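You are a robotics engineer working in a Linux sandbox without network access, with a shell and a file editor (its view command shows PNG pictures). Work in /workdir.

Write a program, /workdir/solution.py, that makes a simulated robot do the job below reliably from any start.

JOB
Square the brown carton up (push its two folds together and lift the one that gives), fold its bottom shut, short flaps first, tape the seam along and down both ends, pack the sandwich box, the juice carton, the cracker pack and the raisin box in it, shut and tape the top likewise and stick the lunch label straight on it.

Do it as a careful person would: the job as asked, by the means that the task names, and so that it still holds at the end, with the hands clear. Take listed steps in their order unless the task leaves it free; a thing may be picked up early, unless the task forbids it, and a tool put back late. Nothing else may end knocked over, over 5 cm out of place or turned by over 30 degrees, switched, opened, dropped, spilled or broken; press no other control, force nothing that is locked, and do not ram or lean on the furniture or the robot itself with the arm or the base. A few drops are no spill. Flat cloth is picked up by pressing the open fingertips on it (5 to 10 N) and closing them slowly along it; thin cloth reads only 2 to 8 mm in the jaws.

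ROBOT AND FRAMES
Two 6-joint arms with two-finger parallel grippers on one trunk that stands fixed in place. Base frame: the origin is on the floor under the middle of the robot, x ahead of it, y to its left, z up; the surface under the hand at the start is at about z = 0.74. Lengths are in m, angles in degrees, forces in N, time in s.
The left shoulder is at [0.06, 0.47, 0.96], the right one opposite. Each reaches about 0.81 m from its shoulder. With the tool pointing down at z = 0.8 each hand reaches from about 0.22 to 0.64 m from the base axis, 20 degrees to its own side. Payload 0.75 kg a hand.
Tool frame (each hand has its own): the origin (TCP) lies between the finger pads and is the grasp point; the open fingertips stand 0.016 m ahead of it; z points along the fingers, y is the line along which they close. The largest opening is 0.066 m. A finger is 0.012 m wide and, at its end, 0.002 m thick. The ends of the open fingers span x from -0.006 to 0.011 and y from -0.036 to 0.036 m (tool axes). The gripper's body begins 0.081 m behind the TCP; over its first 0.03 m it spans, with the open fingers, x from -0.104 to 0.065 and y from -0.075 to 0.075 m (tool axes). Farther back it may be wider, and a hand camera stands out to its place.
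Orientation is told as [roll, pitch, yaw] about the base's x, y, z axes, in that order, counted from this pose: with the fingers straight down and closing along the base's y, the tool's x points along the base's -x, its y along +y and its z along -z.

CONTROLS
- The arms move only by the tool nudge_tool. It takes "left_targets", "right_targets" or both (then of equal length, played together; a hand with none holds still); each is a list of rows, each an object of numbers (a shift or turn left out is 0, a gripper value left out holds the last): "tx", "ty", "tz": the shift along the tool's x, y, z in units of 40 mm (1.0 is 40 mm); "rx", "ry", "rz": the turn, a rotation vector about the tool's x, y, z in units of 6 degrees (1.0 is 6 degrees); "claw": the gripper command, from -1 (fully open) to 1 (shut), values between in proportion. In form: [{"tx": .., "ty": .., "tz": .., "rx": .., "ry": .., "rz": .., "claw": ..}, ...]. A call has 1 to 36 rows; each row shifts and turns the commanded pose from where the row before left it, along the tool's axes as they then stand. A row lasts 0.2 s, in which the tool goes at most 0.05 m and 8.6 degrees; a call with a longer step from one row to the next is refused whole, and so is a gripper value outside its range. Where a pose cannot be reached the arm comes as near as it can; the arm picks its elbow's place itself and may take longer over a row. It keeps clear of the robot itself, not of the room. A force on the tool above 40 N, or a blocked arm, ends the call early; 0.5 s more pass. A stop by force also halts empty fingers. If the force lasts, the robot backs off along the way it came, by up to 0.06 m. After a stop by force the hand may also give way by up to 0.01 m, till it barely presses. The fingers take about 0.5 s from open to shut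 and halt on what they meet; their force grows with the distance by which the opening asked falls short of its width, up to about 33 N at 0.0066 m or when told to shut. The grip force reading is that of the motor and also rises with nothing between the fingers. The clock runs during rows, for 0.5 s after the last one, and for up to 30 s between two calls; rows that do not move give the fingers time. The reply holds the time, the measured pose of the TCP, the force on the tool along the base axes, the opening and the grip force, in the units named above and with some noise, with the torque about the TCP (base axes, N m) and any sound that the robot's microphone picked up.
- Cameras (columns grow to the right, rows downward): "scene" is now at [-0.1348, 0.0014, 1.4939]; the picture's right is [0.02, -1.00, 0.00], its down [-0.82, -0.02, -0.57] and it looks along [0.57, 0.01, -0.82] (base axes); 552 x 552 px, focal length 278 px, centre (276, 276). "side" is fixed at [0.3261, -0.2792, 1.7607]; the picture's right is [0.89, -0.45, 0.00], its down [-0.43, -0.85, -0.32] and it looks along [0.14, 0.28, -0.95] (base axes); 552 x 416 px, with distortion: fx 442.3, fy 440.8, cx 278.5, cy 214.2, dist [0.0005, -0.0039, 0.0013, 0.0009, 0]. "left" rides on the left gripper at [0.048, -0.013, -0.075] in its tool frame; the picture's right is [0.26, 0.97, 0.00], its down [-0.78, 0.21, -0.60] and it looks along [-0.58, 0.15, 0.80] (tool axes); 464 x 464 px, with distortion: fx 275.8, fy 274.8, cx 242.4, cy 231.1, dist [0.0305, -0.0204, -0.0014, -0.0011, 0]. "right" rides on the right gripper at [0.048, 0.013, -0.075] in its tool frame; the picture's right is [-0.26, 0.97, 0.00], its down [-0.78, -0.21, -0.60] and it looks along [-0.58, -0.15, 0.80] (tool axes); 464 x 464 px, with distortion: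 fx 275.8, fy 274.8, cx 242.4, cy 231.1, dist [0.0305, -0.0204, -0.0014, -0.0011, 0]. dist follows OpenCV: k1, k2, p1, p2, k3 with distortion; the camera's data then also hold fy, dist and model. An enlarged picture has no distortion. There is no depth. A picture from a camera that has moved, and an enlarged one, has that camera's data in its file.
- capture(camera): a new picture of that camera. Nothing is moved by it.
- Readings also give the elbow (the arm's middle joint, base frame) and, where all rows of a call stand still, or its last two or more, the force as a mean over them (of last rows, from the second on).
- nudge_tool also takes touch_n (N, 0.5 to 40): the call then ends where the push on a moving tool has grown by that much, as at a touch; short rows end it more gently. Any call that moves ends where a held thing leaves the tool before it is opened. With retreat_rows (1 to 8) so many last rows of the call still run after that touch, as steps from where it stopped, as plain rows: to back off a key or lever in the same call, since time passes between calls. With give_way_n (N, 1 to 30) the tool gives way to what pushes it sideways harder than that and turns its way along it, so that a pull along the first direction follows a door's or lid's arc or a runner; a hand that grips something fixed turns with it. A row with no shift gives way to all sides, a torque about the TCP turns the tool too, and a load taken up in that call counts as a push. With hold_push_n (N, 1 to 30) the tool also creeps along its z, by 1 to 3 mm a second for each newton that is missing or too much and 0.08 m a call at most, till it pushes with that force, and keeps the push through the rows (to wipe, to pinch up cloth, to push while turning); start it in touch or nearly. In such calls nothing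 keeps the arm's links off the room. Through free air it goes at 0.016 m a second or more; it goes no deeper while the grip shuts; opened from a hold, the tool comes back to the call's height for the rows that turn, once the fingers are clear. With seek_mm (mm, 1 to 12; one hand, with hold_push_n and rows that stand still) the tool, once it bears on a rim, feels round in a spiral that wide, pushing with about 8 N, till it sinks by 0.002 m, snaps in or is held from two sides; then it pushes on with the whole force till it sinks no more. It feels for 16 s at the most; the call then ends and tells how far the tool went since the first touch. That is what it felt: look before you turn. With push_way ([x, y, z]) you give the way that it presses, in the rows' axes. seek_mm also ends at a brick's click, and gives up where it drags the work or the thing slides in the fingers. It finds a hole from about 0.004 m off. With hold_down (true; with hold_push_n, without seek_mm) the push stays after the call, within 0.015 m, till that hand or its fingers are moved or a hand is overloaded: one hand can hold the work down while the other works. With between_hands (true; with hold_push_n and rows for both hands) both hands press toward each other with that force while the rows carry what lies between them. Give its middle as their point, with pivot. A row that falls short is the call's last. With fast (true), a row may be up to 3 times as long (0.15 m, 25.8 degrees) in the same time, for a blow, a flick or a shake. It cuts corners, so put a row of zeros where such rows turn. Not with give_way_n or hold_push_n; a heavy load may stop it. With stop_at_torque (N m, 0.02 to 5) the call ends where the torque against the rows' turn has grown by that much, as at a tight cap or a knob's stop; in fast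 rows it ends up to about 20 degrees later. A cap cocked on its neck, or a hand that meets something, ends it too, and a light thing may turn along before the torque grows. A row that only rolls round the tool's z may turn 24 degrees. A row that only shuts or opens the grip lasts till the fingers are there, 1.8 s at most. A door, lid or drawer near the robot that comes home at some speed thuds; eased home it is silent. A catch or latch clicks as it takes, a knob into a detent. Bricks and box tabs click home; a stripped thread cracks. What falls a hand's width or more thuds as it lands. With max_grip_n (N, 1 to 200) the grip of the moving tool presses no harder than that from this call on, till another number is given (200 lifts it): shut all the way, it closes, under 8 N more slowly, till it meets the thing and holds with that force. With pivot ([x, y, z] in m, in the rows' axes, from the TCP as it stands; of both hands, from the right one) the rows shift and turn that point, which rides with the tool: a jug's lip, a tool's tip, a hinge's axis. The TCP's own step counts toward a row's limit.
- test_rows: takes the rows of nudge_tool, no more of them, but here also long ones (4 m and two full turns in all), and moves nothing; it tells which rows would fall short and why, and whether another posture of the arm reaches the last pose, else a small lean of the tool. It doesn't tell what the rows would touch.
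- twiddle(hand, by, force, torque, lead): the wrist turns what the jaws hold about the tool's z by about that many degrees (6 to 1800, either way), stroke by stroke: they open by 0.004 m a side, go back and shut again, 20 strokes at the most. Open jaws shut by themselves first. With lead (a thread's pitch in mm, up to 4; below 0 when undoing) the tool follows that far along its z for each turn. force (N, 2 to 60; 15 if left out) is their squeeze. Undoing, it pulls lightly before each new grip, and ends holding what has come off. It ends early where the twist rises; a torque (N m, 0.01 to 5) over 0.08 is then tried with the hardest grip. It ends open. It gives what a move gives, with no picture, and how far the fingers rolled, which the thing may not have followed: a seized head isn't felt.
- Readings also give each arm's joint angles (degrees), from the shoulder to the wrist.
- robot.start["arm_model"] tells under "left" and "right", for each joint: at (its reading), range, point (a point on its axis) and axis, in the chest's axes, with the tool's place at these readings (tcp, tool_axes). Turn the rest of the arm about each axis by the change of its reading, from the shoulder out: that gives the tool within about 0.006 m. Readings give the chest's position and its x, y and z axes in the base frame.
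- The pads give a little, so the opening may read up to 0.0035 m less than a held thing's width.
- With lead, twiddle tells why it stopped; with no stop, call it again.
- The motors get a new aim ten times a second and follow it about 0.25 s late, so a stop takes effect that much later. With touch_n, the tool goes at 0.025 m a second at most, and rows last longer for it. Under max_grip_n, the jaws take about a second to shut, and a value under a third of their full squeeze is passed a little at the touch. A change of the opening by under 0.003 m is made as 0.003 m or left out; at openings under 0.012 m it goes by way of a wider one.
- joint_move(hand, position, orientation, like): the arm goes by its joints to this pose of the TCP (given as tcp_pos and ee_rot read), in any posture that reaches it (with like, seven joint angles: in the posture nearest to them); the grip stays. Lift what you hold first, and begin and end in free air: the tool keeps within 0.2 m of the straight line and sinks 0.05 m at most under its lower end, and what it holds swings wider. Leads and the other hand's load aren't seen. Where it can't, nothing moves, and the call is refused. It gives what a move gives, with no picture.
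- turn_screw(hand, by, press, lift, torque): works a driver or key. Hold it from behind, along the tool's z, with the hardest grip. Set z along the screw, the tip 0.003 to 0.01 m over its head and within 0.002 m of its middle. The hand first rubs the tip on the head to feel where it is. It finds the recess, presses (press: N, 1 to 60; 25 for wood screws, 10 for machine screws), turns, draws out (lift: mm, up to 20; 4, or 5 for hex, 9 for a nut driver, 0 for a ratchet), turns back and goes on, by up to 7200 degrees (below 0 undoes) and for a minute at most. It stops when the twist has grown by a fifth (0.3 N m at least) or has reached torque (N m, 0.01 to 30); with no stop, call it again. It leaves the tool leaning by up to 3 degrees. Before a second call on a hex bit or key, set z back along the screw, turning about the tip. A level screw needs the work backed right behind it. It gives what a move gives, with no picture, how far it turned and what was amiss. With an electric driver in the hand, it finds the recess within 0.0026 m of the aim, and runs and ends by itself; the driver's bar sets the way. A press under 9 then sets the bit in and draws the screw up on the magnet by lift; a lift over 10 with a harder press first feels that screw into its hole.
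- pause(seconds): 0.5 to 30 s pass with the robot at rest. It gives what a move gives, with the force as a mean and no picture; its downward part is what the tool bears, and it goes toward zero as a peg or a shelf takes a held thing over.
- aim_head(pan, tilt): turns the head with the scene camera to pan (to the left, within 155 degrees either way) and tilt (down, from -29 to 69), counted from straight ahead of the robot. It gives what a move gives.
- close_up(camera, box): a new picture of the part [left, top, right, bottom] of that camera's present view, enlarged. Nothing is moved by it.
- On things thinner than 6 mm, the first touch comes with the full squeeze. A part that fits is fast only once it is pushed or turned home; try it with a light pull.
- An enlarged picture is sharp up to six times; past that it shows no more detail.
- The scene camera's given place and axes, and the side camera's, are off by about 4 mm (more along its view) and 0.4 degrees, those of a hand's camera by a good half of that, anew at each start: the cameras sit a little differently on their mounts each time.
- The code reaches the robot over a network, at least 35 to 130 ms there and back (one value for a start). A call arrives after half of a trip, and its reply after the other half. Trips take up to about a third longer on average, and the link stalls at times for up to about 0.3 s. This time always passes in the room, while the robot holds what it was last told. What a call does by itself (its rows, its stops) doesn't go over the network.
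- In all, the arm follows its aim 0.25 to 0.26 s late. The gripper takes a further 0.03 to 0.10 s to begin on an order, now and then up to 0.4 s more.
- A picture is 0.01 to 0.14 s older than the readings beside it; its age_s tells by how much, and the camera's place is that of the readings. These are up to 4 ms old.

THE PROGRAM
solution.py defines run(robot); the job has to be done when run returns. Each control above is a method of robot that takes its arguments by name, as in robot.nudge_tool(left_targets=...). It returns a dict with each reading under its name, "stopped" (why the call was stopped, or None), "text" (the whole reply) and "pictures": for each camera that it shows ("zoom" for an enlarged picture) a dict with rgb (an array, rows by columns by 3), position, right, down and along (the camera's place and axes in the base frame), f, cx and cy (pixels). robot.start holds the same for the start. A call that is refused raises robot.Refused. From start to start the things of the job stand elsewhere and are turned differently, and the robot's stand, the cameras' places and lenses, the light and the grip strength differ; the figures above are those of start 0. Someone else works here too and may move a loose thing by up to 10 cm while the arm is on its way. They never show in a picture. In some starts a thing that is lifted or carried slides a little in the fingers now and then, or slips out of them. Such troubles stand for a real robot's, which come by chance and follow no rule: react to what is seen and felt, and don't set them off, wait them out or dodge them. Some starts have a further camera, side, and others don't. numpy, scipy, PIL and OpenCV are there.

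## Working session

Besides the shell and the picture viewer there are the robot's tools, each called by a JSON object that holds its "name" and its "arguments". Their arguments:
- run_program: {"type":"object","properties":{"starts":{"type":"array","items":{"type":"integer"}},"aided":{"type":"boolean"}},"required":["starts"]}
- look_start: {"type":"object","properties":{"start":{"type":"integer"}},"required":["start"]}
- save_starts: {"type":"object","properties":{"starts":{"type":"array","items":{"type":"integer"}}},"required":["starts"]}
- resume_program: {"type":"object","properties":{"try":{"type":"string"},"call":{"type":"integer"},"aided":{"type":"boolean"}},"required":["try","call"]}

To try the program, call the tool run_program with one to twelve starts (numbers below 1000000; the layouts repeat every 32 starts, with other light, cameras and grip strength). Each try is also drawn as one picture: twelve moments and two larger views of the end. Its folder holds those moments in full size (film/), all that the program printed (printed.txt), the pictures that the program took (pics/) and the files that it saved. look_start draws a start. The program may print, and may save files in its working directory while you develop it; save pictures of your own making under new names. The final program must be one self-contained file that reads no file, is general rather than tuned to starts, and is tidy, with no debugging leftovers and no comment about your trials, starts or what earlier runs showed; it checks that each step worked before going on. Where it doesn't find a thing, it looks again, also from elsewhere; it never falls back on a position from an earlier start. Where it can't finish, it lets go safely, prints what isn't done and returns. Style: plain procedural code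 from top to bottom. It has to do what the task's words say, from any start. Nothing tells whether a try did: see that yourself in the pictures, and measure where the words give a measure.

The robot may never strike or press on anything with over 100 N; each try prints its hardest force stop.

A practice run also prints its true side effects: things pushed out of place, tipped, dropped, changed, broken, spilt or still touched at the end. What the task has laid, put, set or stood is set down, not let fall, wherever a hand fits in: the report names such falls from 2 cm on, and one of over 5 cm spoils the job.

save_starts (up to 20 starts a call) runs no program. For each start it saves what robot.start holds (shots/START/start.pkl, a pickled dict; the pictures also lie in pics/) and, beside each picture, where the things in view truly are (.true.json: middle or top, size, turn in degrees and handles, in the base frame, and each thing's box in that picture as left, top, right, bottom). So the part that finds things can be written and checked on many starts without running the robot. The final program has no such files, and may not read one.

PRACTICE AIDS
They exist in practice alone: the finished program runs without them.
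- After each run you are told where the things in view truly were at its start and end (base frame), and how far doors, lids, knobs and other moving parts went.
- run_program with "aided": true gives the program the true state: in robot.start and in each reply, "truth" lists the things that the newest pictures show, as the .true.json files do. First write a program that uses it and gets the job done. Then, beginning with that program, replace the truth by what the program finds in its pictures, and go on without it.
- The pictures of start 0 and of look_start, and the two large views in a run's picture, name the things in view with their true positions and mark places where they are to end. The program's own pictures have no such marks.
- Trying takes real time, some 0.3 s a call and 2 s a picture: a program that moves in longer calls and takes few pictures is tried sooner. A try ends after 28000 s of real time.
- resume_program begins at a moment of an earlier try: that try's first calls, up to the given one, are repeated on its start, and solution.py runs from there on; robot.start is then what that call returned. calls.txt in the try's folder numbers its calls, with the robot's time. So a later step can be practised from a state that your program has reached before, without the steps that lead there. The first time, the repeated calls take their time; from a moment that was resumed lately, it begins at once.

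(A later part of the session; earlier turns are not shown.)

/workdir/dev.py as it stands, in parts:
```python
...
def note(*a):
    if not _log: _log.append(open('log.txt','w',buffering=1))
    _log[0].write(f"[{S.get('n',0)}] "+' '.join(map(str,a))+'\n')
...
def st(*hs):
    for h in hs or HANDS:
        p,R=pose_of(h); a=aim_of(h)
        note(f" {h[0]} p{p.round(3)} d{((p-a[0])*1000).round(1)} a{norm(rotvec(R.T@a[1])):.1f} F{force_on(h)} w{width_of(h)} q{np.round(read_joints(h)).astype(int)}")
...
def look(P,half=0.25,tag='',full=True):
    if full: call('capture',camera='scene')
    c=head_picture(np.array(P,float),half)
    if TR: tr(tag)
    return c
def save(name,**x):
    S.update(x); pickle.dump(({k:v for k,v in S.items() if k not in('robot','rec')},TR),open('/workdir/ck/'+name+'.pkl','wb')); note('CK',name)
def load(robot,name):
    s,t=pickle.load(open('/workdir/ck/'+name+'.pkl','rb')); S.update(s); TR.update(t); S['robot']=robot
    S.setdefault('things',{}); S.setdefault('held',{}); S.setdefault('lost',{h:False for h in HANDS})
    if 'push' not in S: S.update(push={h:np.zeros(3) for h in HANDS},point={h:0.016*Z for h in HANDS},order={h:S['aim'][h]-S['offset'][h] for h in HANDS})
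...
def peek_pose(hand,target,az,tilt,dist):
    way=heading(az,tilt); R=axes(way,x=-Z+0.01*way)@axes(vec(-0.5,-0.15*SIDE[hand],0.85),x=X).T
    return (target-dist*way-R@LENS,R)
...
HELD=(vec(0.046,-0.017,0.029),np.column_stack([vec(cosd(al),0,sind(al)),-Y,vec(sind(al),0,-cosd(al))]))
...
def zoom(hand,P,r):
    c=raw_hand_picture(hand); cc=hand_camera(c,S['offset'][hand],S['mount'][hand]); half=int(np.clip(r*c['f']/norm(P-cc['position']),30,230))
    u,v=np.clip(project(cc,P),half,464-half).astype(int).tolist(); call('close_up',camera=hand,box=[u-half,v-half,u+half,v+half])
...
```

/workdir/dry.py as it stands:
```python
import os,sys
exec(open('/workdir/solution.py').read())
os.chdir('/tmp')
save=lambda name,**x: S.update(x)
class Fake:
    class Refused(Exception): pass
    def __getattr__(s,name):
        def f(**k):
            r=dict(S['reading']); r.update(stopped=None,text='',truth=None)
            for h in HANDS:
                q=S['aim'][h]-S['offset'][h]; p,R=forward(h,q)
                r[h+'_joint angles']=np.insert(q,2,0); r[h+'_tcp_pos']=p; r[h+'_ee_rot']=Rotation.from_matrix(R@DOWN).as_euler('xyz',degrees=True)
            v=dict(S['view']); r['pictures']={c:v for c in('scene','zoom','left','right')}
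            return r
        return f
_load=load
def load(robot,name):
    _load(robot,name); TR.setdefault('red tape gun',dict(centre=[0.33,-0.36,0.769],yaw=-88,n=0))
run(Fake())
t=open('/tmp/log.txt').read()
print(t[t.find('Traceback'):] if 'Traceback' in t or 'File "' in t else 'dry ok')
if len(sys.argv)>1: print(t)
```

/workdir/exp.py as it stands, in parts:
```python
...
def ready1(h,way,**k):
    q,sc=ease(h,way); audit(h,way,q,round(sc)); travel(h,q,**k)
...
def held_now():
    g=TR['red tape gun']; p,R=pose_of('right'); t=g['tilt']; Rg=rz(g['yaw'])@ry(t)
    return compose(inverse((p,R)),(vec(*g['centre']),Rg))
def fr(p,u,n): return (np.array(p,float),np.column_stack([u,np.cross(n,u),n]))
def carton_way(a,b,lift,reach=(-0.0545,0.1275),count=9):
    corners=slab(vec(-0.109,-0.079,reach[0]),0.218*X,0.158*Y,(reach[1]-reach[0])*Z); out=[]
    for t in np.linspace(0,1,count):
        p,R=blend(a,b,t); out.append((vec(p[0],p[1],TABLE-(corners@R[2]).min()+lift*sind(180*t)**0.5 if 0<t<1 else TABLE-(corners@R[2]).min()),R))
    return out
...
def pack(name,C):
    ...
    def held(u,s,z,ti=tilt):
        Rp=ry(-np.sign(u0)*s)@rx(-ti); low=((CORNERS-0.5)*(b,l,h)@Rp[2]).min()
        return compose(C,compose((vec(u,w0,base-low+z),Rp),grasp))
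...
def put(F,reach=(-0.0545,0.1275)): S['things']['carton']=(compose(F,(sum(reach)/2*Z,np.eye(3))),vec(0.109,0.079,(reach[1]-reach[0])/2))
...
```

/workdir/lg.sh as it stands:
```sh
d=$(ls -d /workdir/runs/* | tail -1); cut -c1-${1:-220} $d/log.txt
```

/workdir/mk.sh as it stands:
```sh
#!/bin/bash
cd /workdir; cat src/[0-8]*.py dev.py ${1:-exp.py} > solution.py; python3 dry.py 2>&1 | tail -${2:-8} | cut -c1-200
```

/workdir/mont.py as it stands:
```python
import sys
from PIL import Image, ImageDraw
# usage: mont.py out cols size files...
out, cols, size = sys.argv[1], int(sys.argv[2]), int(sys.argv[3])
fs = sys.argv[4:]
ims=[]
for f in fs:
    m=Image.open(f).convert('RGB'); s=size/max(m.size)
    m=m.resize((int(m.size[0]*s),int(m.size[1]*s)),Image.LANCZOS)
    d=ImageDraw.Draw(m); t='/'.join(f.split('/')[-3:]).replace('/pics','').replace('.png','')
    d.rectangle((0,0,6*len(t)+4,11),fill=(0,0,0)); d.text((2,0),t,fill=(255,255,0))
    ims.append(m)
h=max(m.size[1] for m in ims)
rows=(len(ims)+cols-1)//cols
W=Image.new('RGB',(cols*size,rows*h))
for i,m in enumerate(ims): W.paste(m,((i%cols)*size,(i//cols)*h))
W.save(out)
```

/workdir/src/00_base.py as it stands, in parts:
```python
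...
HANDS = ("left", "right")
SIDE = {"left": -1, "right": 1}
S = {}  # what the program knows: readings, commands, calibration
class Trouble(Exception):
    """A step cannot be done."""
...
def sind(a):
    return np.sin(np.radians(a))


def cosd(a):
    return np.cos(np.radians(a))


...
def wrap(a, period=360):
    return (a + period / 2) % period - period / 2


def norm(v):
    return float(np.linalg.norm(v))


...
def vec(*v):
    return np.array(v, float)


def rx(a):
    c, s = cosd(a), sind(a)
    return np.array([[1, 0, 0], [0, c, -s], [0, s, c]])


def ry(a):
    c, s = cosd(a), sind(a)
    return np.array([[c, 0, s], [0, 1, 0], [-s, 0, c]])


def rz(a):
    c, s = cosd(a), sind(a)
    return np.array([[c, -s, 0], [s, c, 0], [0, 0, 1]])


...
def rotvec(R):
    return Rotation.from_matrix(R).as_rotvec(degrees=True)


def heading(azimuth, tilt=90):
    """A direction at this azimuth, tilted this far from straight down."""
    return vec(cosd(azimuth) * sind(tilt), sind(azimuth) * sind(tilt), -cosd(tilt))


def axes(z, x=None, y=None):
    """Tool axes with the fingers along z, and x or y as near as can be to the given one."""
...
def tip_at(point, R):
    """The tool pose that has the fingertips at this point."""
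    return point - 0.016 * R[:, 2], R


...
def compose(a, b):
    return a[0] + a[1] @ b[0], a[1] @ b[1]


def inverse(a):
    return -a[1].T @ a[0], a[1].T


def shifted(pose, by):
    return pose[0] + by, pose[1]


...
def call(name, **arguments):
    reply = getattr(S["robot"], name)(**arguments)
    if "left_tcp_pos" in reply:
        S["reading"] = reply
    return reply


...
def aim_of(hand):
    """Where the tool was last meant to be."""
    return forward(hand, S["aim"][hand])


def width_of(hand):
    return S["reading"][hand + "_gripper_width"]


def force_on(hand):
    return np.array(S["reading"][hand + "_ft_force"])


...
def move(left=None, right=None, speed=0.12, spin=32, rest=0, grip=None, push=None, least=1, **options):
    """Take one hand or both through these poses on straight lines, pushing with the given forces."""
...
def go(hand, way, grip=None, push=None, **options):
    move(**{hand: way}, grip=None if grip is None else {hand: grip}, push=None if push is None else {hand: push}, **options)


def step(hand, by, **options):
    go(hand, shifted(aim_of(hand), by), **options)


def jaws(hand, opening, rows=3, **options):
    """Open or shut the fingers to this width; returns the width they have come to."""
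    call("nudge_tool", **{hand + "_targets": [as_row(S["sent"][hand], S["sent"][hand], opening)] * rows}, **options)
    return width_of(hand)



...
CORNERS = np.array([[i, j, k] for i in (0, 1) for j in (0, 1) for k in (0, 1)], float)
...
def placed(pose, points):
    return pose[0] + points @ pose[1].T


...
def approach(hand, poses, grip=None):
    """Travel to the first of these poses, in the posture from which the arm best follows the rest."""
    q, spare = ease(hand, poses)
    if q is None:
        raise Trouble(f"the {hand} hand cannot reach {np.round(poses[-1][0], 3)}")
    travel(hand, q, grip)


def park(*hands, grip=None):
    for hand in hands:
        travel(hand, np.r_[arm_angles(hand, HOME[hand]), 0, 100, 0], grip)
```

```bash
cd /workdir && ./lg.sh 200 | grep -v q0; d=$(ls -d runs/* | tail -1); python3 mont.py v/a.png 5 320 $(ls $d/pics/*zoom.png | tail -n +2 | head -14) $d/ov_*.png
```

```text
[266] pinch c[0.423, -0.074, 0.849] y74.0 t90 bbf=90 fbf=90 ftf=1 lw=90 rbf=90 rw=90
[268] half c[0.441, -0.05, 0.903] y-130.0 t106 bbf=90 btf=-1 ftf=1 lbf=90 lw=90 rbf=90 rw=90
[269]  l p[0.288 0.027 0.901] d[ 0.4 -0.2 -0. ] a0.4 F[ 1.3 -2.   4.2] w0.0023 q[ 55  22  97  28  47 110]
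[270] down c[0.436, -0.012, 0.794] y-105.0 t90 bbf=90 ftf=1 lbf=90 lw=90 rw=90
[275] upright c[0.436, -0.012, 0.792] y-105.0 t90 rw=90
[275] CK q
[276]  l p[0.555 0.501 0.844] d[-1.2 -1.7 -0.7] a0.2 F[-9.  -0.5  1.8] w0.066 q[ -3  26 100  -4  36   0]
[278]  l p[0.556 0.502 0.786] d[ 0.1 -1.4  1.3] a0.2 F[1.2 0.3 3. ] w0.066 q[ -3  33 101  -3  27   0]
[282] sandwich box c[0.436, -0.012, 0.792] y-105.0 t90 rw=90
[282] 0.0505 0.0505 [0.519, 0.509, 0.989] 2 [ 1.  -0.2 -6. ]
[285] in c[0.436, -0.012, 0.792] y-105.0 t90 bbf=90 fbf=90 ftf=1 lbf=90 lw=90 rbf=90
[286]  l p[0.405 0.04  0.809] d[ 0.4 -0.2  1.2] a0.4 F[ 0.6 -2.7  2.3] w0.0505 q[ 63  46  75 -42  58  65]
[287] down c[0.436, -0.012, 0.792] y-105.0 t90 bbf=90 fbf=90 ftf=1 lbf=90 lw=90 rbf=90 rw=90
[287] [ 0.0543 -0.0036  0.046 ] 20
[292] out c[0.436, -0.012, 0.792] y-105.0 t90 rw=90
[292] [ 0.0558 -0.0052  0.027 ] 0 -16.0
[293]  l p[0.56  0.425 0.843] d[ 1.4  0.2 -0.3] a0.2 F[-8.7  0.8  2.7] w0.066 q[  8  26 100 -11  33  16]
[295]  l p[0.561 0.426 0.784] d[1.9 0.8 0.9] a0.2 F[ 2.  -0.5  3.9] w0.066 q[  7  33 101 -13  25  18]
[299] juice carton c[0.436, -0.012, 0.792] y-105.0 t90 lw=90 rw=90
[299] 0.0469 0.0469 [0.522, 0.43, 0.988] 1 [ 1.2 -0.4 -7.7]
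[302] in c[0.436, -0.012, 0.792] y-105.0 t90 bbf=90 fbf=90 ftf=1 lbf=90 lw=90 rbf=90 rw=90
[303]  l p[ 0.383 -0.042  0.806] d[2.  0.4 1.5] a0.4 F[-0.2  0.   1.5] w0.0465 q[ 62  43  81 -30  26  73]
[304] down c[0.436, -0.012, 0.792] y-105.0 t90 bbf=90 fbf=90 ftf=1 lbf=90 lw=90 rbf=90 rw=90
[304] [-0.0445 -0.0021  0.043 ] 21
[309] out c[0.436, -0.012, 0.792] y-105.0 t90 rw=90
[309] [-0.0461 -0.0036  0.026 ] 0 -10.0
[310]  l p[0.557 0.353 0.835] d[-0.3  1.2  1.2] a0.3 F[-9.7  2.6  1.4] w0.0647 q[ 16  32  89 -10  48  22]
[312]  l p[0.559 0.354 0.775] d[1.1 2.1 1.8] a0.4 F[ 2.4 -1.3  2.9] w0.0647 q[ 16  39  90 -11  40  24]
[316] cracker pack c[0.436, -0.012, 0.792] y-105.0 t90 ftf=1 lbf=90 lw=90 rw=90
[316] 0.0 0.0 [0.553, 0.435, 0.758] 0 [-0.2  0.4 -5.1]
[319] in c[0.436, -0.012, 0.792] y-105.0 t90 bbf=90 fbf=90 ftf=1 lbf=90 lw=90 rbf=90 rw=90
[320]  l p[ 0.396 -0.002  0.799] d[ 1.  -0.6  2.1] a0.2 F[ 1.2 -3.   2.4] w0.0 q[ 62  45  77 -34  43  67]
[321] down c[0.436, -0.012, 0.792] y-105.0 t90 bbf=90 fbf=90 ftf=1 lbf=90 lw=90 rbf=90 rw=90
[321] [ 0.4625 -0.0743  0.018 ] 0
[326] out c[0.436, -0.012, 0.792] y-105.0 t90 rw=90
[326] [ 0.4625 -0.0743  0.018 ] 0 3.0
[327]  l p[0.546 0.283 0.829] d[0.6 2.5 1.2] a0.2 F[-9.1  4.3  2.7] w0.0617 q[23 39 77 -7 61 27]
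[329]  l p[0.547 0.282 0.771] d[1.8 1.1 2.9] a0.3 F[ 2.5 -1.   3.1] w0.0617 q[23 45 78 -7 53 28]
[333] raisin box c[0.436, -0.012, 0.792] y-105.0 t90 ftf=1 lbf=90 lw=90
[333] 0.0409 0.0409 [0.531, 0.289, 0.982] 1 [-1.4 -0.5 -5.2]
[336] in c[0.436, -0.012, 0.792] y-105.0 t90 bbf=90 fbf=90 ftf=1 lbf=90 lw=90 rw=90
[337]  l p[0.39  0.    0.811] d[-0.3  0.3  2.5] a0.1 F[ 1.6 -2.7  2.9] w0.0409 q[ 60  46  68 -19  55  53]
[338] down c[0.436, -0.012, 0.792] y-105.0 t90 bbf=90 fbf=90 ftf=1 lbf=90 lw=90 rbf=90 rw=90
[338] [ 0.006  -0.0165  0.056 ] 12
[343] out c[0.436, -0.012, 0.792] y-105.0 t90 rw=90
[343] [ 0.0058 -0.0197  0.015 ] 0 -13.0
[343] CK r
```

View /workdir/v/a.png

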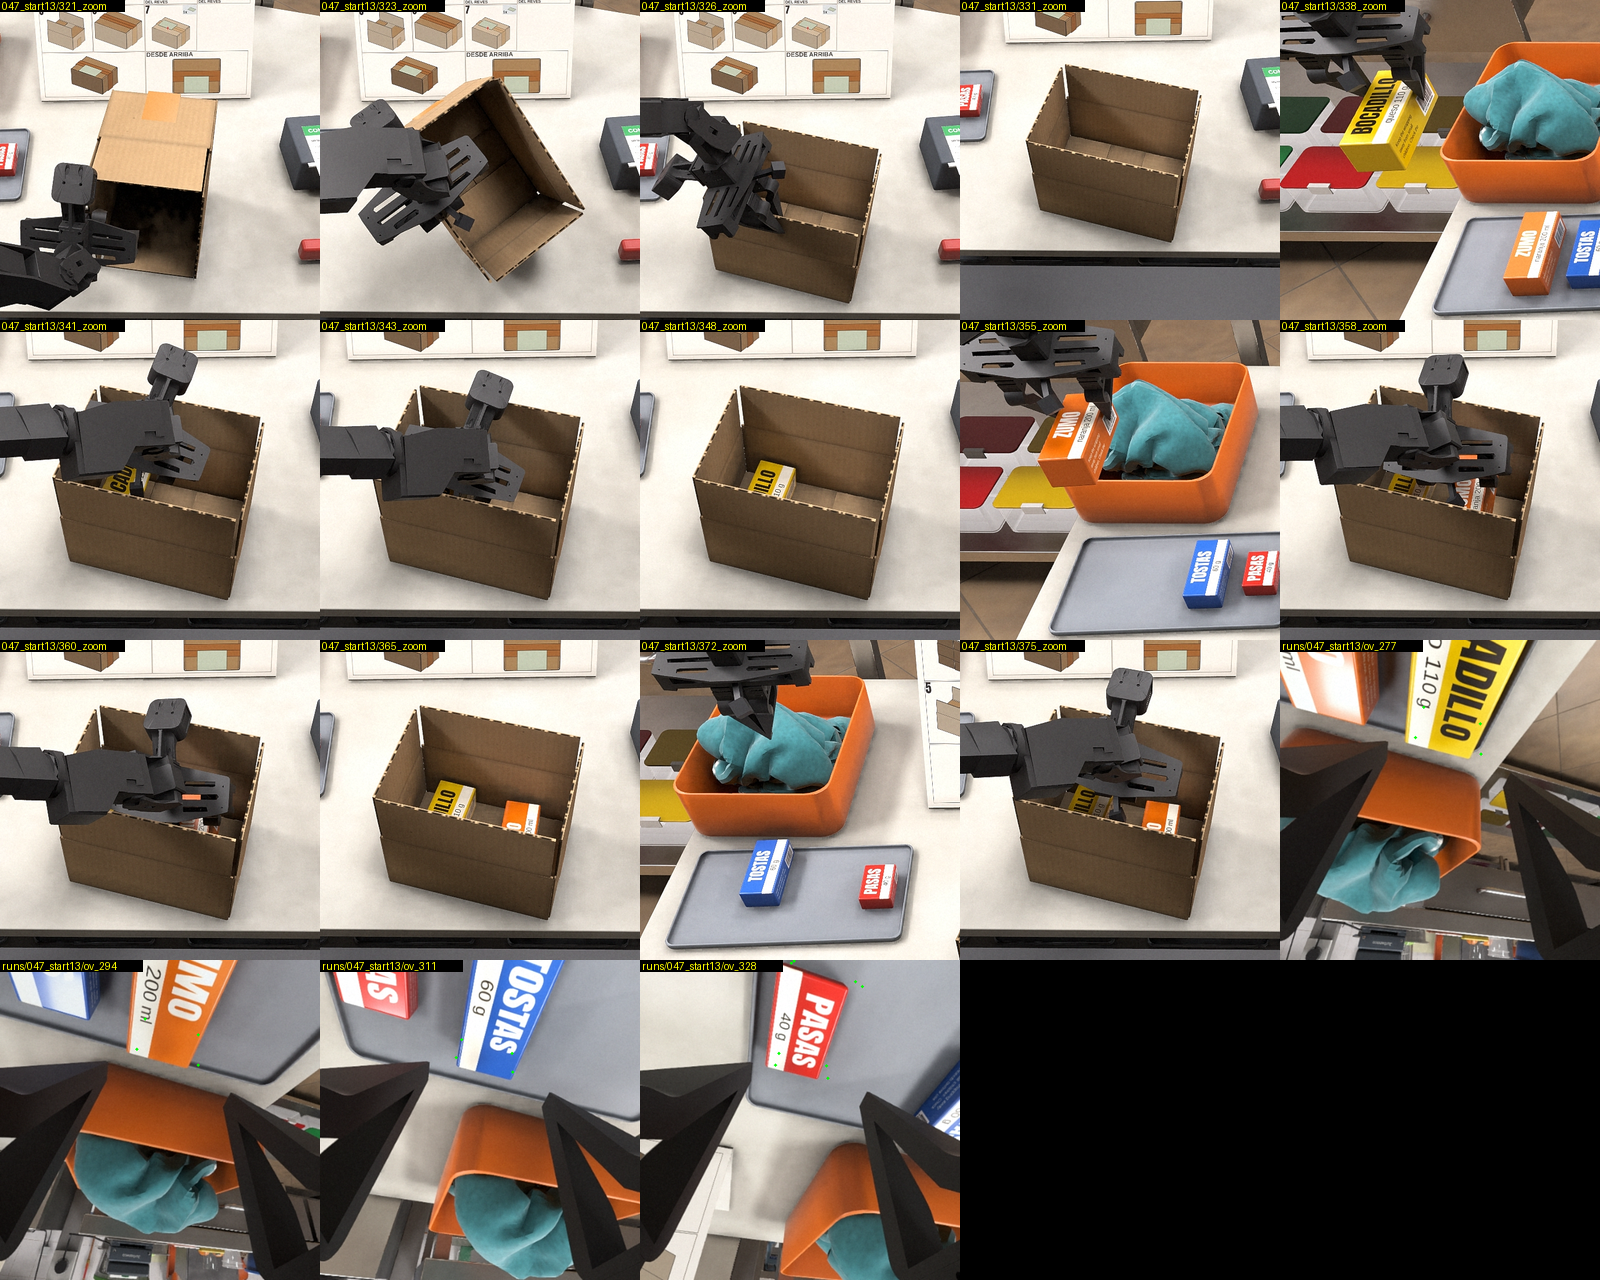

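```bash
cd /workdir
cat > src/50_shut.py <<'E'


# ------------------------------------------------------- folding and taping

SHORT_RIM, LONG_RIM = 0.048, 0.051  # the flaps' hinges above the middle of the walls
END = 0.109  # the outside of a short wall, from the middle
ROLLER, ROLLER_RADIUS = vec(0.141, -0.047, 0), 0.012
GUN_GRASP = (vec(-0.05, -0.017, -0.01), np.diag([1.0, -1, -1]))


def on_short_flap(carton, hand, angle, gap=0.0055):
    """The shut fingertips on the outside of this hand's short flap, folded so far."""
    s, lean = -SIDE[hand], np.interp(angle, (0, 90, 145), (35, 27, 18))
    point = vec(-0.105 * s, 0.006, SHORT_RIM) + ry(s * angle) @ vec(-gap * s, 0, 0.06)
    return compose(carton, tip_at(point, axes(vec(s * sind(lean), 0.08, -cosd(lean)), x=-Y)))


def on_long_flap(carton, hand, angle):
    """The side of the shut fingers on the edge of this hand's long flap, folded so far."""
    s, lean = -SIDE[hand], np.interp(angle, (30, 70, 88), (91, 76, 66))
    R = axes(vec(0, -s * sind(lean), -cosd(lean)), x=s * Z)
    edge = vec(-0.02 * s, 0.075 * s, LONG_RIM) + rx(s * angle) @ vec(0, 0.004 * s, 0.076)
    return compose(carton, (edge - R @ vec(-0.0096 * s, 0, 0.002), R))


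def on_both_short_flaps(carton, height):
    return compose(carton, tip_at(vec(0, -0.015, LONG_RIM + height), axes(0.36 * Y - Z, x=Y - 0.17 * X)))


def across_seam(carton, along, across, height=0.0):
    """The left hand's shut fingers lying on the long flaps."""
    R = axes(vec(0, -sind(71), -cosd(71)), x=Z)
    return compose(carton, (vec(along, across, LONG_RIM + 0.003 + height) - R @ vec(-0.006, 0, 0.016), R))


def rolling(carton, held, along, height, lean):
    """The tool pose that has the gun's roller here, its handle leaning so far toward the near end."""
    R = ry(-lean) @ np.column_stack([-Z, X, -Y])
    return compose(carton, compose((vec(along, 0, 0.058 + height) - R @ ROLLER, R), inverse(held)))


def crease_short_flaps(carton, most):
    ways = {h: [on_short_flap(carton, h, a) for a in range(0, most + 1, 10)] for h in HANDS}
    for h in HANDS:
        approach(h, [on_short_flap(carton, h, 0, 0.035)] + ways[h], grip=0)
    move(*ways.values(), speed=0.07)
    call("pause", seconds=13)
    move(*[[on_short_flap(carton, h, a, 0.012) for a in range(most - 10, 40, -15)] for h in HANDS], speed=0.08)
    move(*[shifted(aim_of(h), 0.05 * Z + 0.03 * SIDE[h] * carton[1][:, 0]) for h in HANDS])


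def fold_long_flaps(carton):
    w = carton[1][:, 1]
    left, right = ([on_long_flap(carton, h, a) for a in range(0, 89, 8)] for h in HANDS)
    approach("left", [shifted(left[0], 0.03 * Z + 0.03 * w)] + left, grip=0)
    approach("right", [on_both_short_flaps(carton, z) for z in (0.1, 0)], grip=0.066)
    go("right", on_both_short_flaps(carton, 0.03))
    go("right", on_both_short_flaps(carton, -0.016), speed=0.04)
    go("left", shifted(left[0], 0.008 * Z), speed=0.06)
    go("left", left[:2], speed=0.04, push=-6 * Z - 1.5 * w)
    go("left", left[2:7], speed=0.05, push=-8 * Z)
    watch("48")
    go("right", [shifted(on_both_short_flaps(carton, z), -out * w) for z, out in ((0.04, 0.015), (0.11, 0.04))])
    go("left", left[7:], speed=0.04)
    approach("right", [shifted(right[0], 0.03 * Z - 0.03 * w)] + right, grip=0)
    go("right", shifted(right[0], 0.008 * Z), speed=0.06)
    go("right", right[:2], speed=0.04, push=-6 * Z + 1.5 * w)
    go("right", right[2:6], speed=0.05, push=-8 * Z)
    watch("40")
    go("left", [on_long_flap(carton, "left", a) for a in (75, 60, 45)], speed=0.05, push=0 * Z)
    step("left", 0.04 * Z + 0.03 * w)
    go("right", right[6:], speed=0.04)
    call("pause", seconds=6)
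    go("right", [on_long_flap(carton, "right", a) for a in (75, 60, 45)], speed=0.05, push=0 * Z)
    step("right", 0.04 * Z - 0.05 * w)


def press_long_flaps(carton):
    go("left", across_seam(carton, 0, -0.028, 0.06))
    go("left", across_seam(carton, 0, -0.022), speed=0.05, push=-10 * Z)
    go("left", across_seam(carton, 0, -0.022), push=-20 * Z, least=3)


def gun_arc(gun):
    """The hand's way from the gun lying flat to the gun hanging free, its nose staying on the table at first."""
    grasp, nose = compose(gun, GUN_GRASP), gun[1][:, 0]
    return [shifted(grasp, 0.22 * sind(a) * Z + 0.2 * (1 - cosd(a)) * nose) for a in range(0, 51, 10)] + [shifted(grasp, 0.24 * Z + 0.06 * nose)]


def take_gun(gun):
    way = gun_arc(gun)
    approach("right", [shifted(way[0], 0.08 * Z)] + way, grip=0.066)
    go("right", way[0], speed=0.06)
    jaws("right", 0, 5)
    S["load"]["right"] = (0.42, vec(0.06, 0, 0.04))
    go("right", way[1:], speed=0.07)


def lay_gun(gun):
    way = gun_arc(gun)[::-1]
    approach("right", way)
    go("right", way[1:3], speed=0.07)
    S["load"]["right"] = (0.0, np.zeros(3))
    go("right", way[3:], speed=0.07)
    jaws("right", 0.05)
    step("right", 0.1 * Z)


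def draw_tape(carton, held):
    u, w = carton[1][:, 0], carton[1][:, 1]
    out, r = END + ROLLER_RADIUS, ROLLER_RADIUS

    def at(along, height, lean):
        return rolling(carton, held, along, height, lean)

    S["point"]["right"] = placed(held, ROLLER)
    approach("right", [at(out + 0.02, 0.03, 3), at(out, -0.055, 0), at(0.05, r, 25), at(-END, r, 48), at(-out, -0.05, 52)])
    go("right", at(out + 0.02, -0.055, 0), speed=0.07)
    go("right", at(out, -0.055, 0), speed=0.03)
    go("right", at(out, -0.055, 0), push=-8 * u, least=3)
    watch("touch")
    go("right", [at(out, -0.02, 0), at(out, r + 0.003, 0)], speed=0.035)
    go("right", at(END - 0.008, r, 8), speed=0.02, push=-8 * Z - u, least=4)
    go("right", at(0.05, r, 25), speed=0.04)
    watch("top")
    go("left", across_seam(carton, 0, -0.022, 0.006), push=0 * Z, least=2)
    go("left", across_seam(carton, 0.02, 0.045, 0.03))
    go("left", across_seam(carton, 0.02, 0.045), speed=0.05)
    go("left", across_seam(carton, 0.02, 0.045), push=-15 * Z, least=3)
    go("right", [at(0, r, 40), at(0.01 - END, r, 48)], speed=0.05)
    watch("edge")
    go("right", at(-out, r - 0.003, 50), speed=0.03, push=-4 * Z)
    go("right", at(-out, -0.012, 52), speed=0.02, push=11 * u, least=5)
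    go("right", at(-out, -0.05, 52), speed=0.03)
    watch("down")
    go("right", at(-out - 0.01, -0.05, 52), speed=0.04, push=0 * Z)
    go("right", [at(-out - 0.07, 0, 30), at(-out - 0.07, 0.06, 20)], speed=0.06)
    S["point"]["right"] = 0.016 * Z
    go("left", across_seam(carton, 0.02, 0.045, 0.03), push=0 * Z)
    step("left", 0.05 * Z + 0.05 * w)
E
cat >> exp_head.py <<'E'
def carton_now(tag='',psi=-60):
    look(vec(0.36,-0.03,0.84),0.22,tag); a=TR['brown carton']; i=TR['inside']; u=heading(wrap(i['yaw']-psi,180)+psi)
    return fr((i['top'][0],i['top'][1],a['centre'][2]),u,Z)
def watch(tag):
    look(vec(0.36,-0.05,0.84),0.2,tag,False); note('  F',force_on('left'),force_on('right'),width_of('right'))
E
cat exp_head.py - > exp.py <<'E'
def main(robot):
    load(robot,'r'); fake=type(robot).__name__=='Fake'
    C=carton_now('start'); put(C)
    crease_short_flaps(C,130); C=carton_now('creased'); park('left'); save('s')
    B=fr((0.355,-0.05,C[0][2]),heading(-28),Z)
    grasp=tip_at(vec(0,-0.077,0.096),axes(-Z-0.2*X,x=X))
    way=[compose(f,grasp) for f in carton_way(C,B,0)]
    ready1('right',[shifted(way[0],0.05*Z)]+way,grip=0.04); go('right',way[0],speed=0.07); jaws('right',0,4)
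    go('right',way,spin=25); st('right'); watch('yawing'); jaws('right',0.03); step('right',0.06*Z); C=carton_now('yawed'); note(C[0]); save('t')
    if fake: C=B
    if norm(rotvec(C[1].T@B[1]))>8: return
    put(C); fold_long_flaps(C); watch('roof'); press_long_flaps(C); watch('ruler'); put(C,(-0.0545,0.0545)); park('right'); save('u')
    look(vec(0.36,-0.36,0.77),0.2); g=TR['red tape gun']; G=(vec(*g['centre']),rz(g['yaw']))
    take_gun(G); look(vec(0.36,-0.3,0.9),0.25); held=S['HELD'] if fake else held_now(); note(held[0],TR['red tape gun']['tilt']); save('v',HELD=held,G=G)
    S['held']['right']=placed(held,(CORNERS-0.5)*(0.307,0.125,0.058))
    draw_tape(C,held); lay_gun(G); del S['held']['right']; park(*HANDS); look(C[0],0.16,'end'); save('w')
E
./mk.sh
```

```text
dry ok
```

{"name": "resume_program", "arguments": {"try": "047_start13", "call": 343, "aided": true}}

```text
start 13: the program ran to its end; ended at 672 s after 20 calls; force stops 0; side effects: none; picture: runs/048_start13/film.png
truly, at the start (base frame, m): brown carton middle [0.434, 0.088, 0.742], turned -79.0 degrees; sandwich box middle [0.519, 0.501, 0.764], turned 3.0 degrees; brown carton inside top [0.391, 0.079, 0.818], turned -79.0 degrees; juice carton middle [0.524, 0.423, 0.763], turned 3.0 degrees; cracker pack middle [0.527, 0.35, 0.758], turned 3.0 degrees; raisin box middle [0.531, 0.28, 0.755], turned 3.0 degrees; lunch label middle [0.506, -0.289, 0.815], turned -84.0 degrees; brown carton back bottom flap middle [0.375, -0.076, 0.751], turned to 0.0 degrees (shut 90.0, open 0.0); brown carton back wall middle [0.462, -0.06, 0.751], turned to 178.0 degrees (shut 90.0, open 0.0); brown carton front bottom flap middle [0.347, 0.071, 0.742], turned to 0.0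 degrees (shut 90.0, open 0.0); brown carton left bottom flap middle [0.345, 0.102, 0.748], turned to 0.0 degrees (shut 90.0, open 0.0); brown carton left wall middle [0.429, 0.117, 0.748], turned to 2.0 degrees (shut 90.0, open 0.0); brown carton back top flap middle [0.549, -0.043, 0.751], turned to 0.0 degrees (shut 90.0, open 0.0); brown carton front top flap middle [0.522, 0.104, 0.742], turned to 0.0 degrees (shut 90.0, open 0.0); brown carton left top flap middle [0.512, 0.133, 0.748], turned to 0.0 degrees (shut 90.0, open 0.0); lunch tray middle [0.525, 0.393, 0.745], turned 3.0 degrees
truly, at the end (base frame, m): brown carton middle [0.394, 0.022, 0.792], turned -29.0 degrees; sandwich box middle [0.305, -0.012, 0.767], turned 62.0 degrees; brown carton inside top [0.357, -0.045, 0.748], turned -29.0 degrees; juice carton middle [0.4, -0.069, 0.766], turned 64.0 degrees; cracker pack middle [0.553, 0.435, 0.758], turned 3.0 degrees; raisin box middle [0.363, -0.027, 0.754], turned 63.0 degrees; lunch label middle [0.506, -0.289, 0.815], turned -84.0 degrees; brown carton back top flap middle [0.32, -0.113, 0.881], turned to 0.1 degrees (shut 90.0, open 0.0); brown carton right top flap middle [0.418, -0.08, 0.851], turned to 72.6 degrees (shut 90.0, open 0.0); brown carton left top flap middle [0.296, -0.011, 0.85], turned to 74.0 degrees (shut 90.0, open 0.0); brown carton back wall middle [0.32, -0.113, 0.792], turned to 90.4 degrees (shut 90.0, open 0.0); brown carton front top flap middle [0.394, 0.021, 0.881], turned to 1.0 degrees (shut 90.0, open 0.0); brown carton right wall middle [0.45, -0.098, 0.792], turned to 89.6 degrees (shut 90.0, open 0.0); brown carton left wall middle [0.264, 0.007, 0.792], turned to 89.6 degrees (shut 90.0, open 0.0);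 brown carton back bottom flap middle [0.338, -0.08, 0.742], turned to 90.0 degrees (shut 90.0, open 0.0); brown carton right bottom flap middle [0.417, -0.079, 0.745], turned to 89.7 degrees (shut 90.0, open 0.0)
truly, parts that move: brown carton back bottom flap turns from 90 (shut) to 0 (open) degrees: 0 at the start, 0 to 90.1 on the way, 90 at the end; brown carton back wall turns from 90 (shut) to 0 (open) degrees: 178 at the start, 90.4 to 178 on the way, 90.4 at the end; brown carton front bottom flap turns from 90 (shut) to 0 (open) degrees: 0 at the start, 0 to 90.1 on the way, 90 at the end; brown carton left bottom flap turns from 90 (shut) to 0 (open) degrees: 0 at the start, 0 to 89.8 on the way, 89.7 at the end; brown carton left wall turns from 90 (shut) to 0 (open) degrees: 2 at the start, 2 to 89.6 on the way, 89.6 at the end; brown carton back top flap turns from 90 (shut) to 0 (open) degrees: 0 at the start, -1.3 to 0.3 on the way, 0.1 at the end; brown carton front top flap turns from 90 (shut) to 0 (open) degrees: 0 at the start, 0 to 1 on the way, 1 at the end; brown carton left top flap turns from 90 (shut) to 0 (open) degrees: 0 at the start, 0 to 123.5 on the way, 74 at the end
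```

```bash
cd /workdir && ./lg.sh 200 | grep -v q0; d=$(ls -d runs/* | tail -1); python3 mont.py v/a.png 5 320 $(ls $d/pics/*zoom.png | tail -n +2 | head -20)
```

```text
[345] start c[0.436, -0.011, 0.792] y-105.0 t90 rw=90
[353] creased c[0.437, -0.008, 0.792] y-105.0 t90 bbf=90 fbf=90 ftf=1 lbf=90 ltf=74 lw=90 rbf=90 rtf=73 rw=90
[354] CK s
[358]  r p[ 0.319 -0.118  0.907] d[-2.2  1.8  1.2] a0.9 F[-7.3 -8.   0.3] w0.0023 q[  49   22   90   14   69 -105]
[359] yawing c[0.394, 0.022, 0.792] y-29.0 t90 bbf=90 fbf=90 ftf=1 lbf=90 ltf=74 lw=90 rbf=90 rtf=73 rw=90
[359]   F [ 2.5 -1.4  0.8] [-7.3 -8.   0.3] 0.0023
[363] yawed c[0.394, 0.022, 0.792] y-29.0 t90 bbf=90 fbf=90 ftf=1 ltf=74 lw=90 rbf=90 rtf=73 rw=90
[363] [0.362 0.008 0.792]
[363] CK t
```

View /workdir/v/a.png

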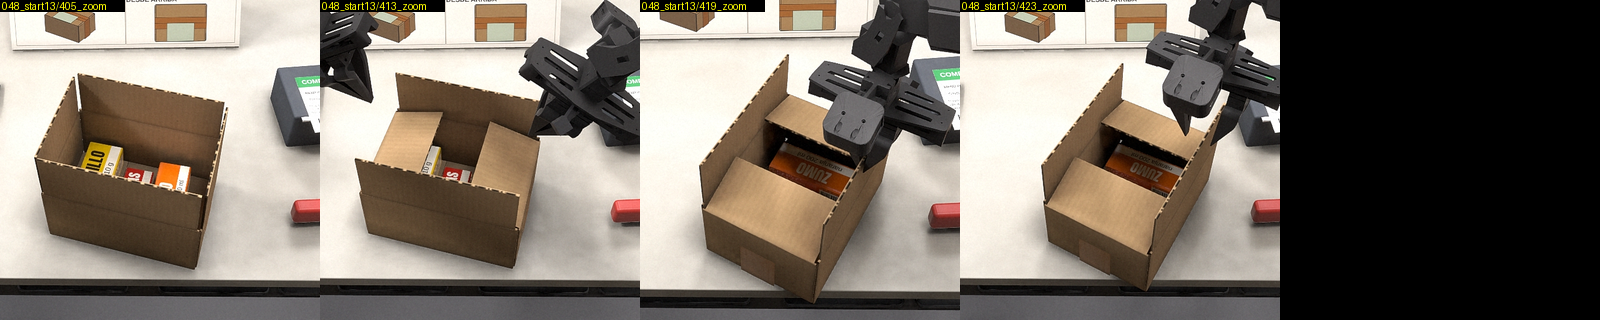

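```bash
cd /workdir && cat >> exp_head.py <<'E'
def carton_now(tag='',psi=-60):
    look(vec(0.36,-0.03,0.84),0.22,tag); a=TR['brown carton']; u=heading(wrap(a['yaw']-psi,180)+psi); w=np.cross(Z,u)
    return fr(min([vec(*a['centre'])+s*0.077*w for s in(1,-1)],key=lambda p:norm(p[:2]-(0.36,-0.03))),u,Z)
E
cat exp_head.py - > exp.py <<'E'
def main(robot):
    load(robot,'t'); fake=type(robot).__name__=='Fake'
    C=carton_now('yawed'); note(C[0])
    put(C); fold_long_flaps(C); watch('roof'); press_long_flaps(C); watch('ruler'); put(C,(-0.0545,0.0545)); park('right'); save('u')
    look(vec(0.36,-0.36,0.77),0.2); g=TR['red tape gun']; G=(vec(*g['centre']),rz(g['yaw']))
    take_gun(G); look(vec(0.36,-0.3,0.9),0.25); held=S['HELD'] if fake else held_now(); note(held[0],TR['red tape gun']['tilt']); save('v',HELD=held,G=G)
    S['held']['right']=placed(held,(CORNERS-0.5)*(0.307,0.125,0.058))
    draw_tape(C,held); lay_gun(G); del S['held']['right']; park(*HANDS); look(C[0],0.16,'end'); save('w')
E
./mk.sh
```

```text
dry ok
```

{"name": "resume_program", "arguments": {"try": "048_start13", "call": 363, "aided": true}}

```text
start 13: the program ran to its end; ended at 812 s after 74 calls; force stops 0; side effects: none; picture: runs/049_start13/film.png
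truly, at the start (base frame, m): brown carton middle [0.434, 0.088, 0.742], turned -79.0 degrees; sandwich box middle [0.519, 0.501, 0.764], turned 3.0 degrees; brown carton inside top [0.391, 0.079, 0.818], turned -79.0 degrees; juice carton middle [0.524, 0.423, 0.763], turned 3.0 degrees; cracker pack middle [0.527, 0.35, 0.758], turned 3.0 degrees; raisin box middle [0.531, 0.28, 0.755], turned 3.0 degrees; lunch label middle [0.506, -0.289, 0.815], turned -84.0 degrees; brown carton back bottom flap middle [0.375, -0.076, 0.751], turned to 0.0 degrees (shut 90.0, open 0.0); brown carton back wall middle [0.462, -0.06, 0.751], turned to 178.0 degrees (shut 90.0, open 0.0); brown carton front bottom flap middle [0.347, 0.071, 0.742], turned to 0.0 degrees (shut 90.0, open 0.0); brown carton left bottom flap middle [0.345, 0.102, 0.748], turned to 0.0 degrees (shut 90.0, open 0.0); brown carton left wall middle [0.429, 0.117, 0.748], turned to 2.0 degrees (shut 90.0, open 0.0); brown carton back top flap middle [0.549, -0.043, 0.751], turned to 0.0 degrees (shut 90.0, open 0.0); brown carton front top flap middle [0.522, 0.104, 0.742], turned to 0.0 degrees (shut 90.0, open 0.0); brown carton left top flap middle [0.512, 0.133, 0.748], turned to 0.0 degrees (shut 90.0, open 0.0); lunch tray middle [0.525, 0.393, 0.745], turned 3.0 degrees
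truly, at the end (base frame, m): brown carton middle [0.39, 0.013, 0.792], turned -28.0 degrees; sandwich box middle [0.301, -0.022, 0.767], turned 63.0 degrees; brown carton inside top [0.353, -0.054, 0.748], turned -28.0 degrees; juice carton middle [0.397, -0.077, 0.766], turned 65.0 degrees; cracker pack middle [0.553, 0.435, 0.758], turned 3.0 degrees; raisin box middle [0.359, -0.035, 0.754], turned 64.0 degrees; lunch label middle [0.506, -0.289, 0.815], turned -84.0 degrees; red tape gun middle [0.366, -0.379, 0.769], turned -88.0 degrees; brown carton back top flap middle [0.331, -0.096, 0.867], turned to 50.9 degrees (shut 90.0, open 0.0); brown carton back wall middle [0.317, -0.122, 0.792], turned to 90.4 degrees (shut 90.0, open 0.0)
truly, parts that move: brown carton back bottom flap turns from 90 (shut) to 0 (open) degrees: 0 at the start, 0 to 90.1 on the way, 90 at the end; brown carton back wall turns from 90 (shut) to 0 (open) degrees: 178 at the start, 90.4 to 178 on the way, 90.4 at the end; brown carton front bottom flap turns from 90 (shut) to 0 (open) degrees: 0 at the start, 0 to 90.1 on the way, 90 at the end; brown carton left bottom flap turns from 90 (shut) to 0 (open) degrees: 0 at the start, 0 to 89.8 on the way, 89.7 at the end; brown carton left wall turns from 90 (shut) to 0 (open) degrees: 2 at the start, 2 to 89.6 on the way, 89.6 at the end; brown carton back top flap turns from 90 (shut) to 0 (open) degrees: 0 at the start, -1.3 to 90.3 on the way, 50.9 at the end; brown carton front top flap turns from 90 (shut) to 0 (open) degrees: 0 at the start, 0 to 90.3 on the way, 52.9 at the end; brown carton left top flap turns from 90 (shut) to 0 (open) degrees: 0 at the start, 0 to 123.5 on the way, 87.4 at the end
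```

```bash
cd /workdir && ./lg.sh 200 | grep -v q0; d=$(ls -d runs/* | tail -1); python3 mont.py v/a.png 4 400 $(ls $d/pics/*zoom.png | tail -n +3 | head -12)
```

```text
[365] yawed c[0.394, 0.022, 0.792] y-29.0 t90 bbf=90 ftf=1 ltf=74 lw=90 rbf=90 rtf=73 rw=90
[365] [ 0.3567 -0.0453  0.792 ]
[374] 48 c[0.394, 0.022, 0.792] y-29.0 t90 bbf=90 fbf=90 ftf=45 lbf=90 ltf=97 lw=90 rtf=88
[374]   F [-4.1  2.8  3.9] [-0.5  0.4 13.5] 0.0657
[383] 40 c[0.395, 0.021, 0.792] y-29.0 t90 bbf=90 btf=39 fbf=90 ftf=87 lbf=90 ltf=90 lw=90 rtf=90
[383]   F [-0.7  1.3  1. ] [-1.4 -1.4  6.6] 0.0
[390] roof c[0.392, 0.018, 0.792] y-30.0 t90 bbf=90 btf=52 fbf=90 ftf=50 ltf=87 lw=90 rtf=87 rw=90
[390]   F [ 4.4 -3.1 -3.1] [ 4.7  5.2 -7.7] 0.0
[394] ruler c[0.39, 0.014, 0.792] y-28.0 t90 bbf=90 btf=52 fbf=90 ftf=90 ltf=90 lw=90 rtf=90 rw=90
[394]   F [-2.4  4.2 23.3] [ 2.8  3.5 -6.8] 0.0
[397] CK u
[399]  c[0.39, 0.014, 0.792] y-28.0 t90 bbf=90 btf=52 fbf=90 ftf=90 ltf=90 lw=90 rtf=90 rw=90
[405]  c[0.39, 0.014, 0.792] y-28.0 t90 bbf=90 btf=52 fbf=90 ftf=90 ltf=90 lw=90 rtf=90
[405] [ 0.0458 -0.0234  0.0291] 45
[405] CK v
[409] heard: rip
[410] touch c[0.39, 0.014, 0.792] y-28.0 t90 bbf=90 btf=52 fbf=90 ftf=90 ltf=90 lw=90 rtf=90
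[410]   F [-1.3  3.3 24.9] [14.6  3.5 -2.5] 0.0224
[411] heard: rip, snap, rip
[414] top c[0.39, 0.014, 0.792] y-28.0 t90 bbf=90 btf=52 fbf=90 ftf=90 ltf=90 lw=90 rtf=90
[414]   F [-0.6  2.1 23.7] [2.1 0.8 8.9] 0.0218
[419] heard: snap
[420] edge c[0.389, 0.014, 0.792] y-28.0 t90 btf=51 fbf=90 ftf=90 lbf=90 ltf=90 rbf=90 rtf=90 rw=90
[420]   F [-0.2 -0.4 16. ] [  3.  -10.1   1.2] 0.0221
[422] heard: rip
[423] heard: rip, snap, rip
[424] down c[0.39, 0.014, 0.792] y-28.0 t90 btf=51 fbf=90 ftf=89 lbf=90 ltf=90 rbf=90 rtf=90 rw=90
[424]   F [ 1.2 -0.8 14.9] [-7.7  4.2  2.9] 0.0224
[426] heard: snap
[437] end c[0.39, 0.013, 0.792] y-28.0 t90 btf=51
[437] CK w
```

View /workdir/v/a.png

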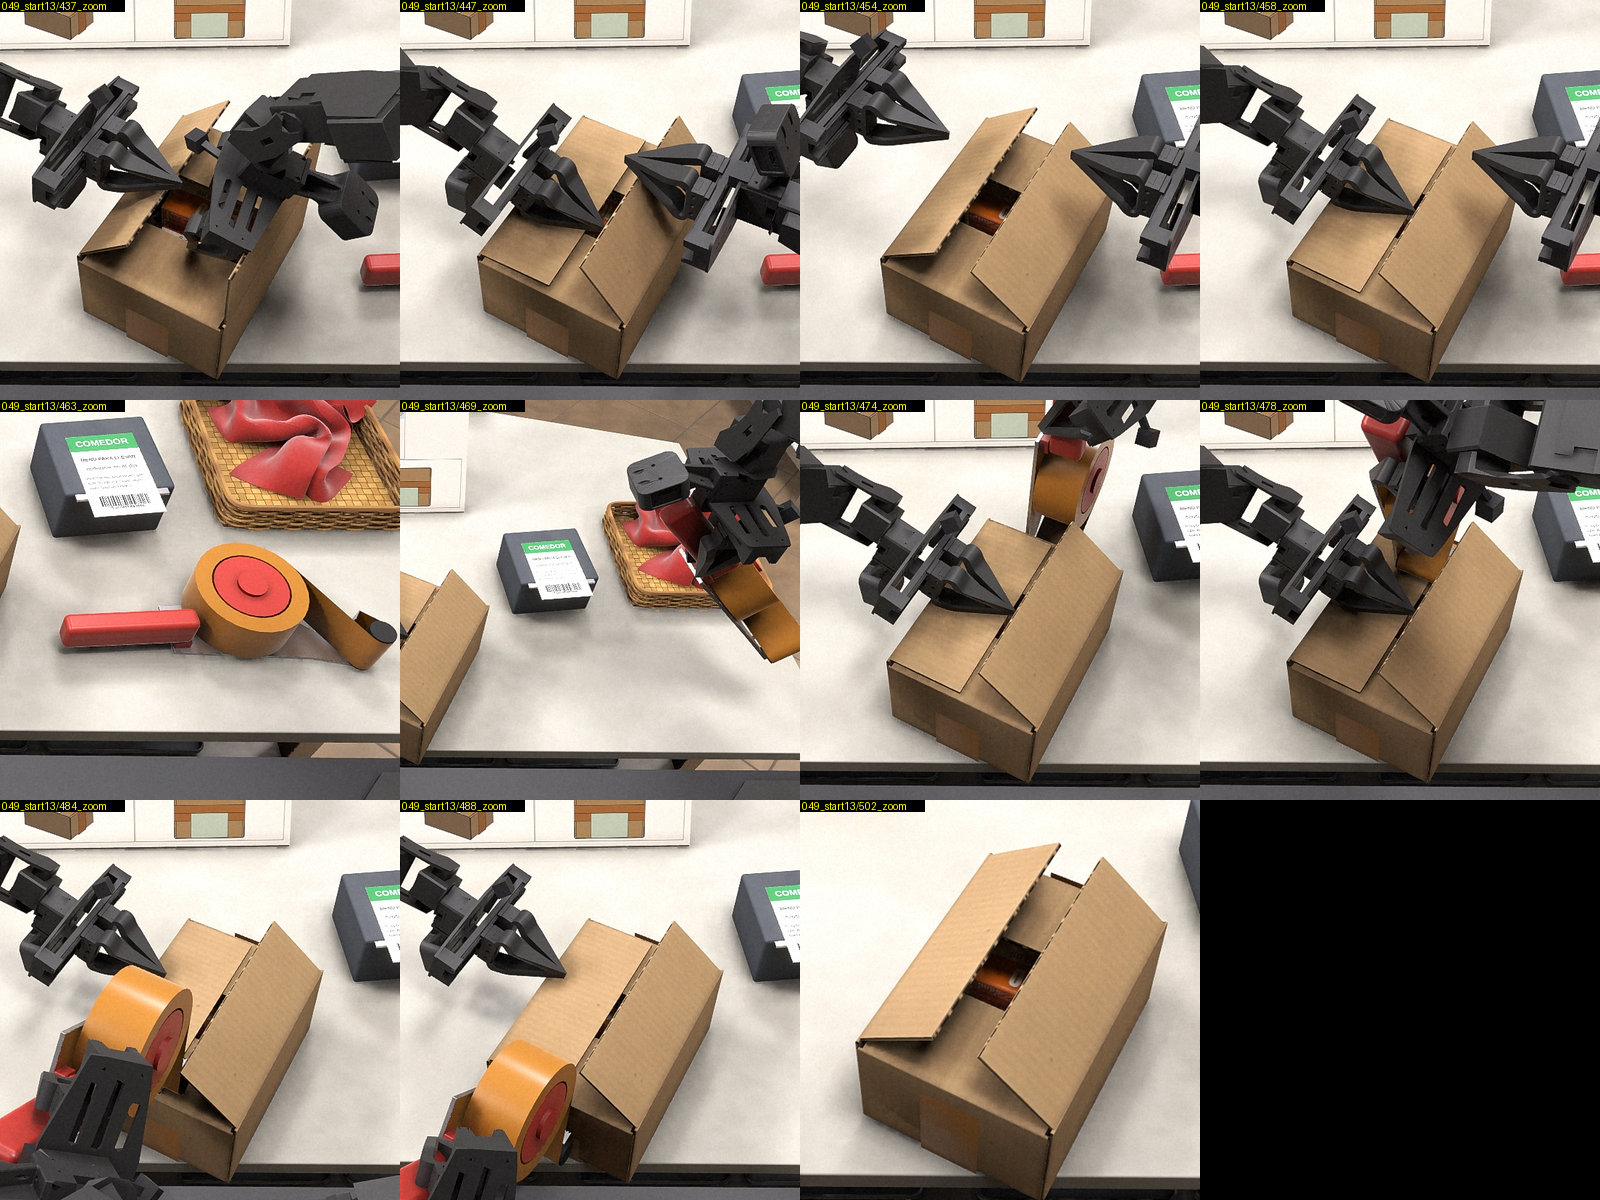

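```bash
cd /workdir && cat exp_head.py - > exp.py <<'E'
def main(robot):
    load(robot,'w'); C=carton_now(); put(C); u,w=C[1][:,0],C[1][:,1]
    for h,P,az,ti,d in(('right',C[0]+0.109*u,125,62,0.2),('left',C[0]-0.109*u,-35,55,0.2)):
        approach(h,[peek_pose(h,P,az,ti,d)]); call('pause',seconds=0.5); zoom(h,P,0.09); park(h)
E
./mk.sh
```

```text
dry ok
```

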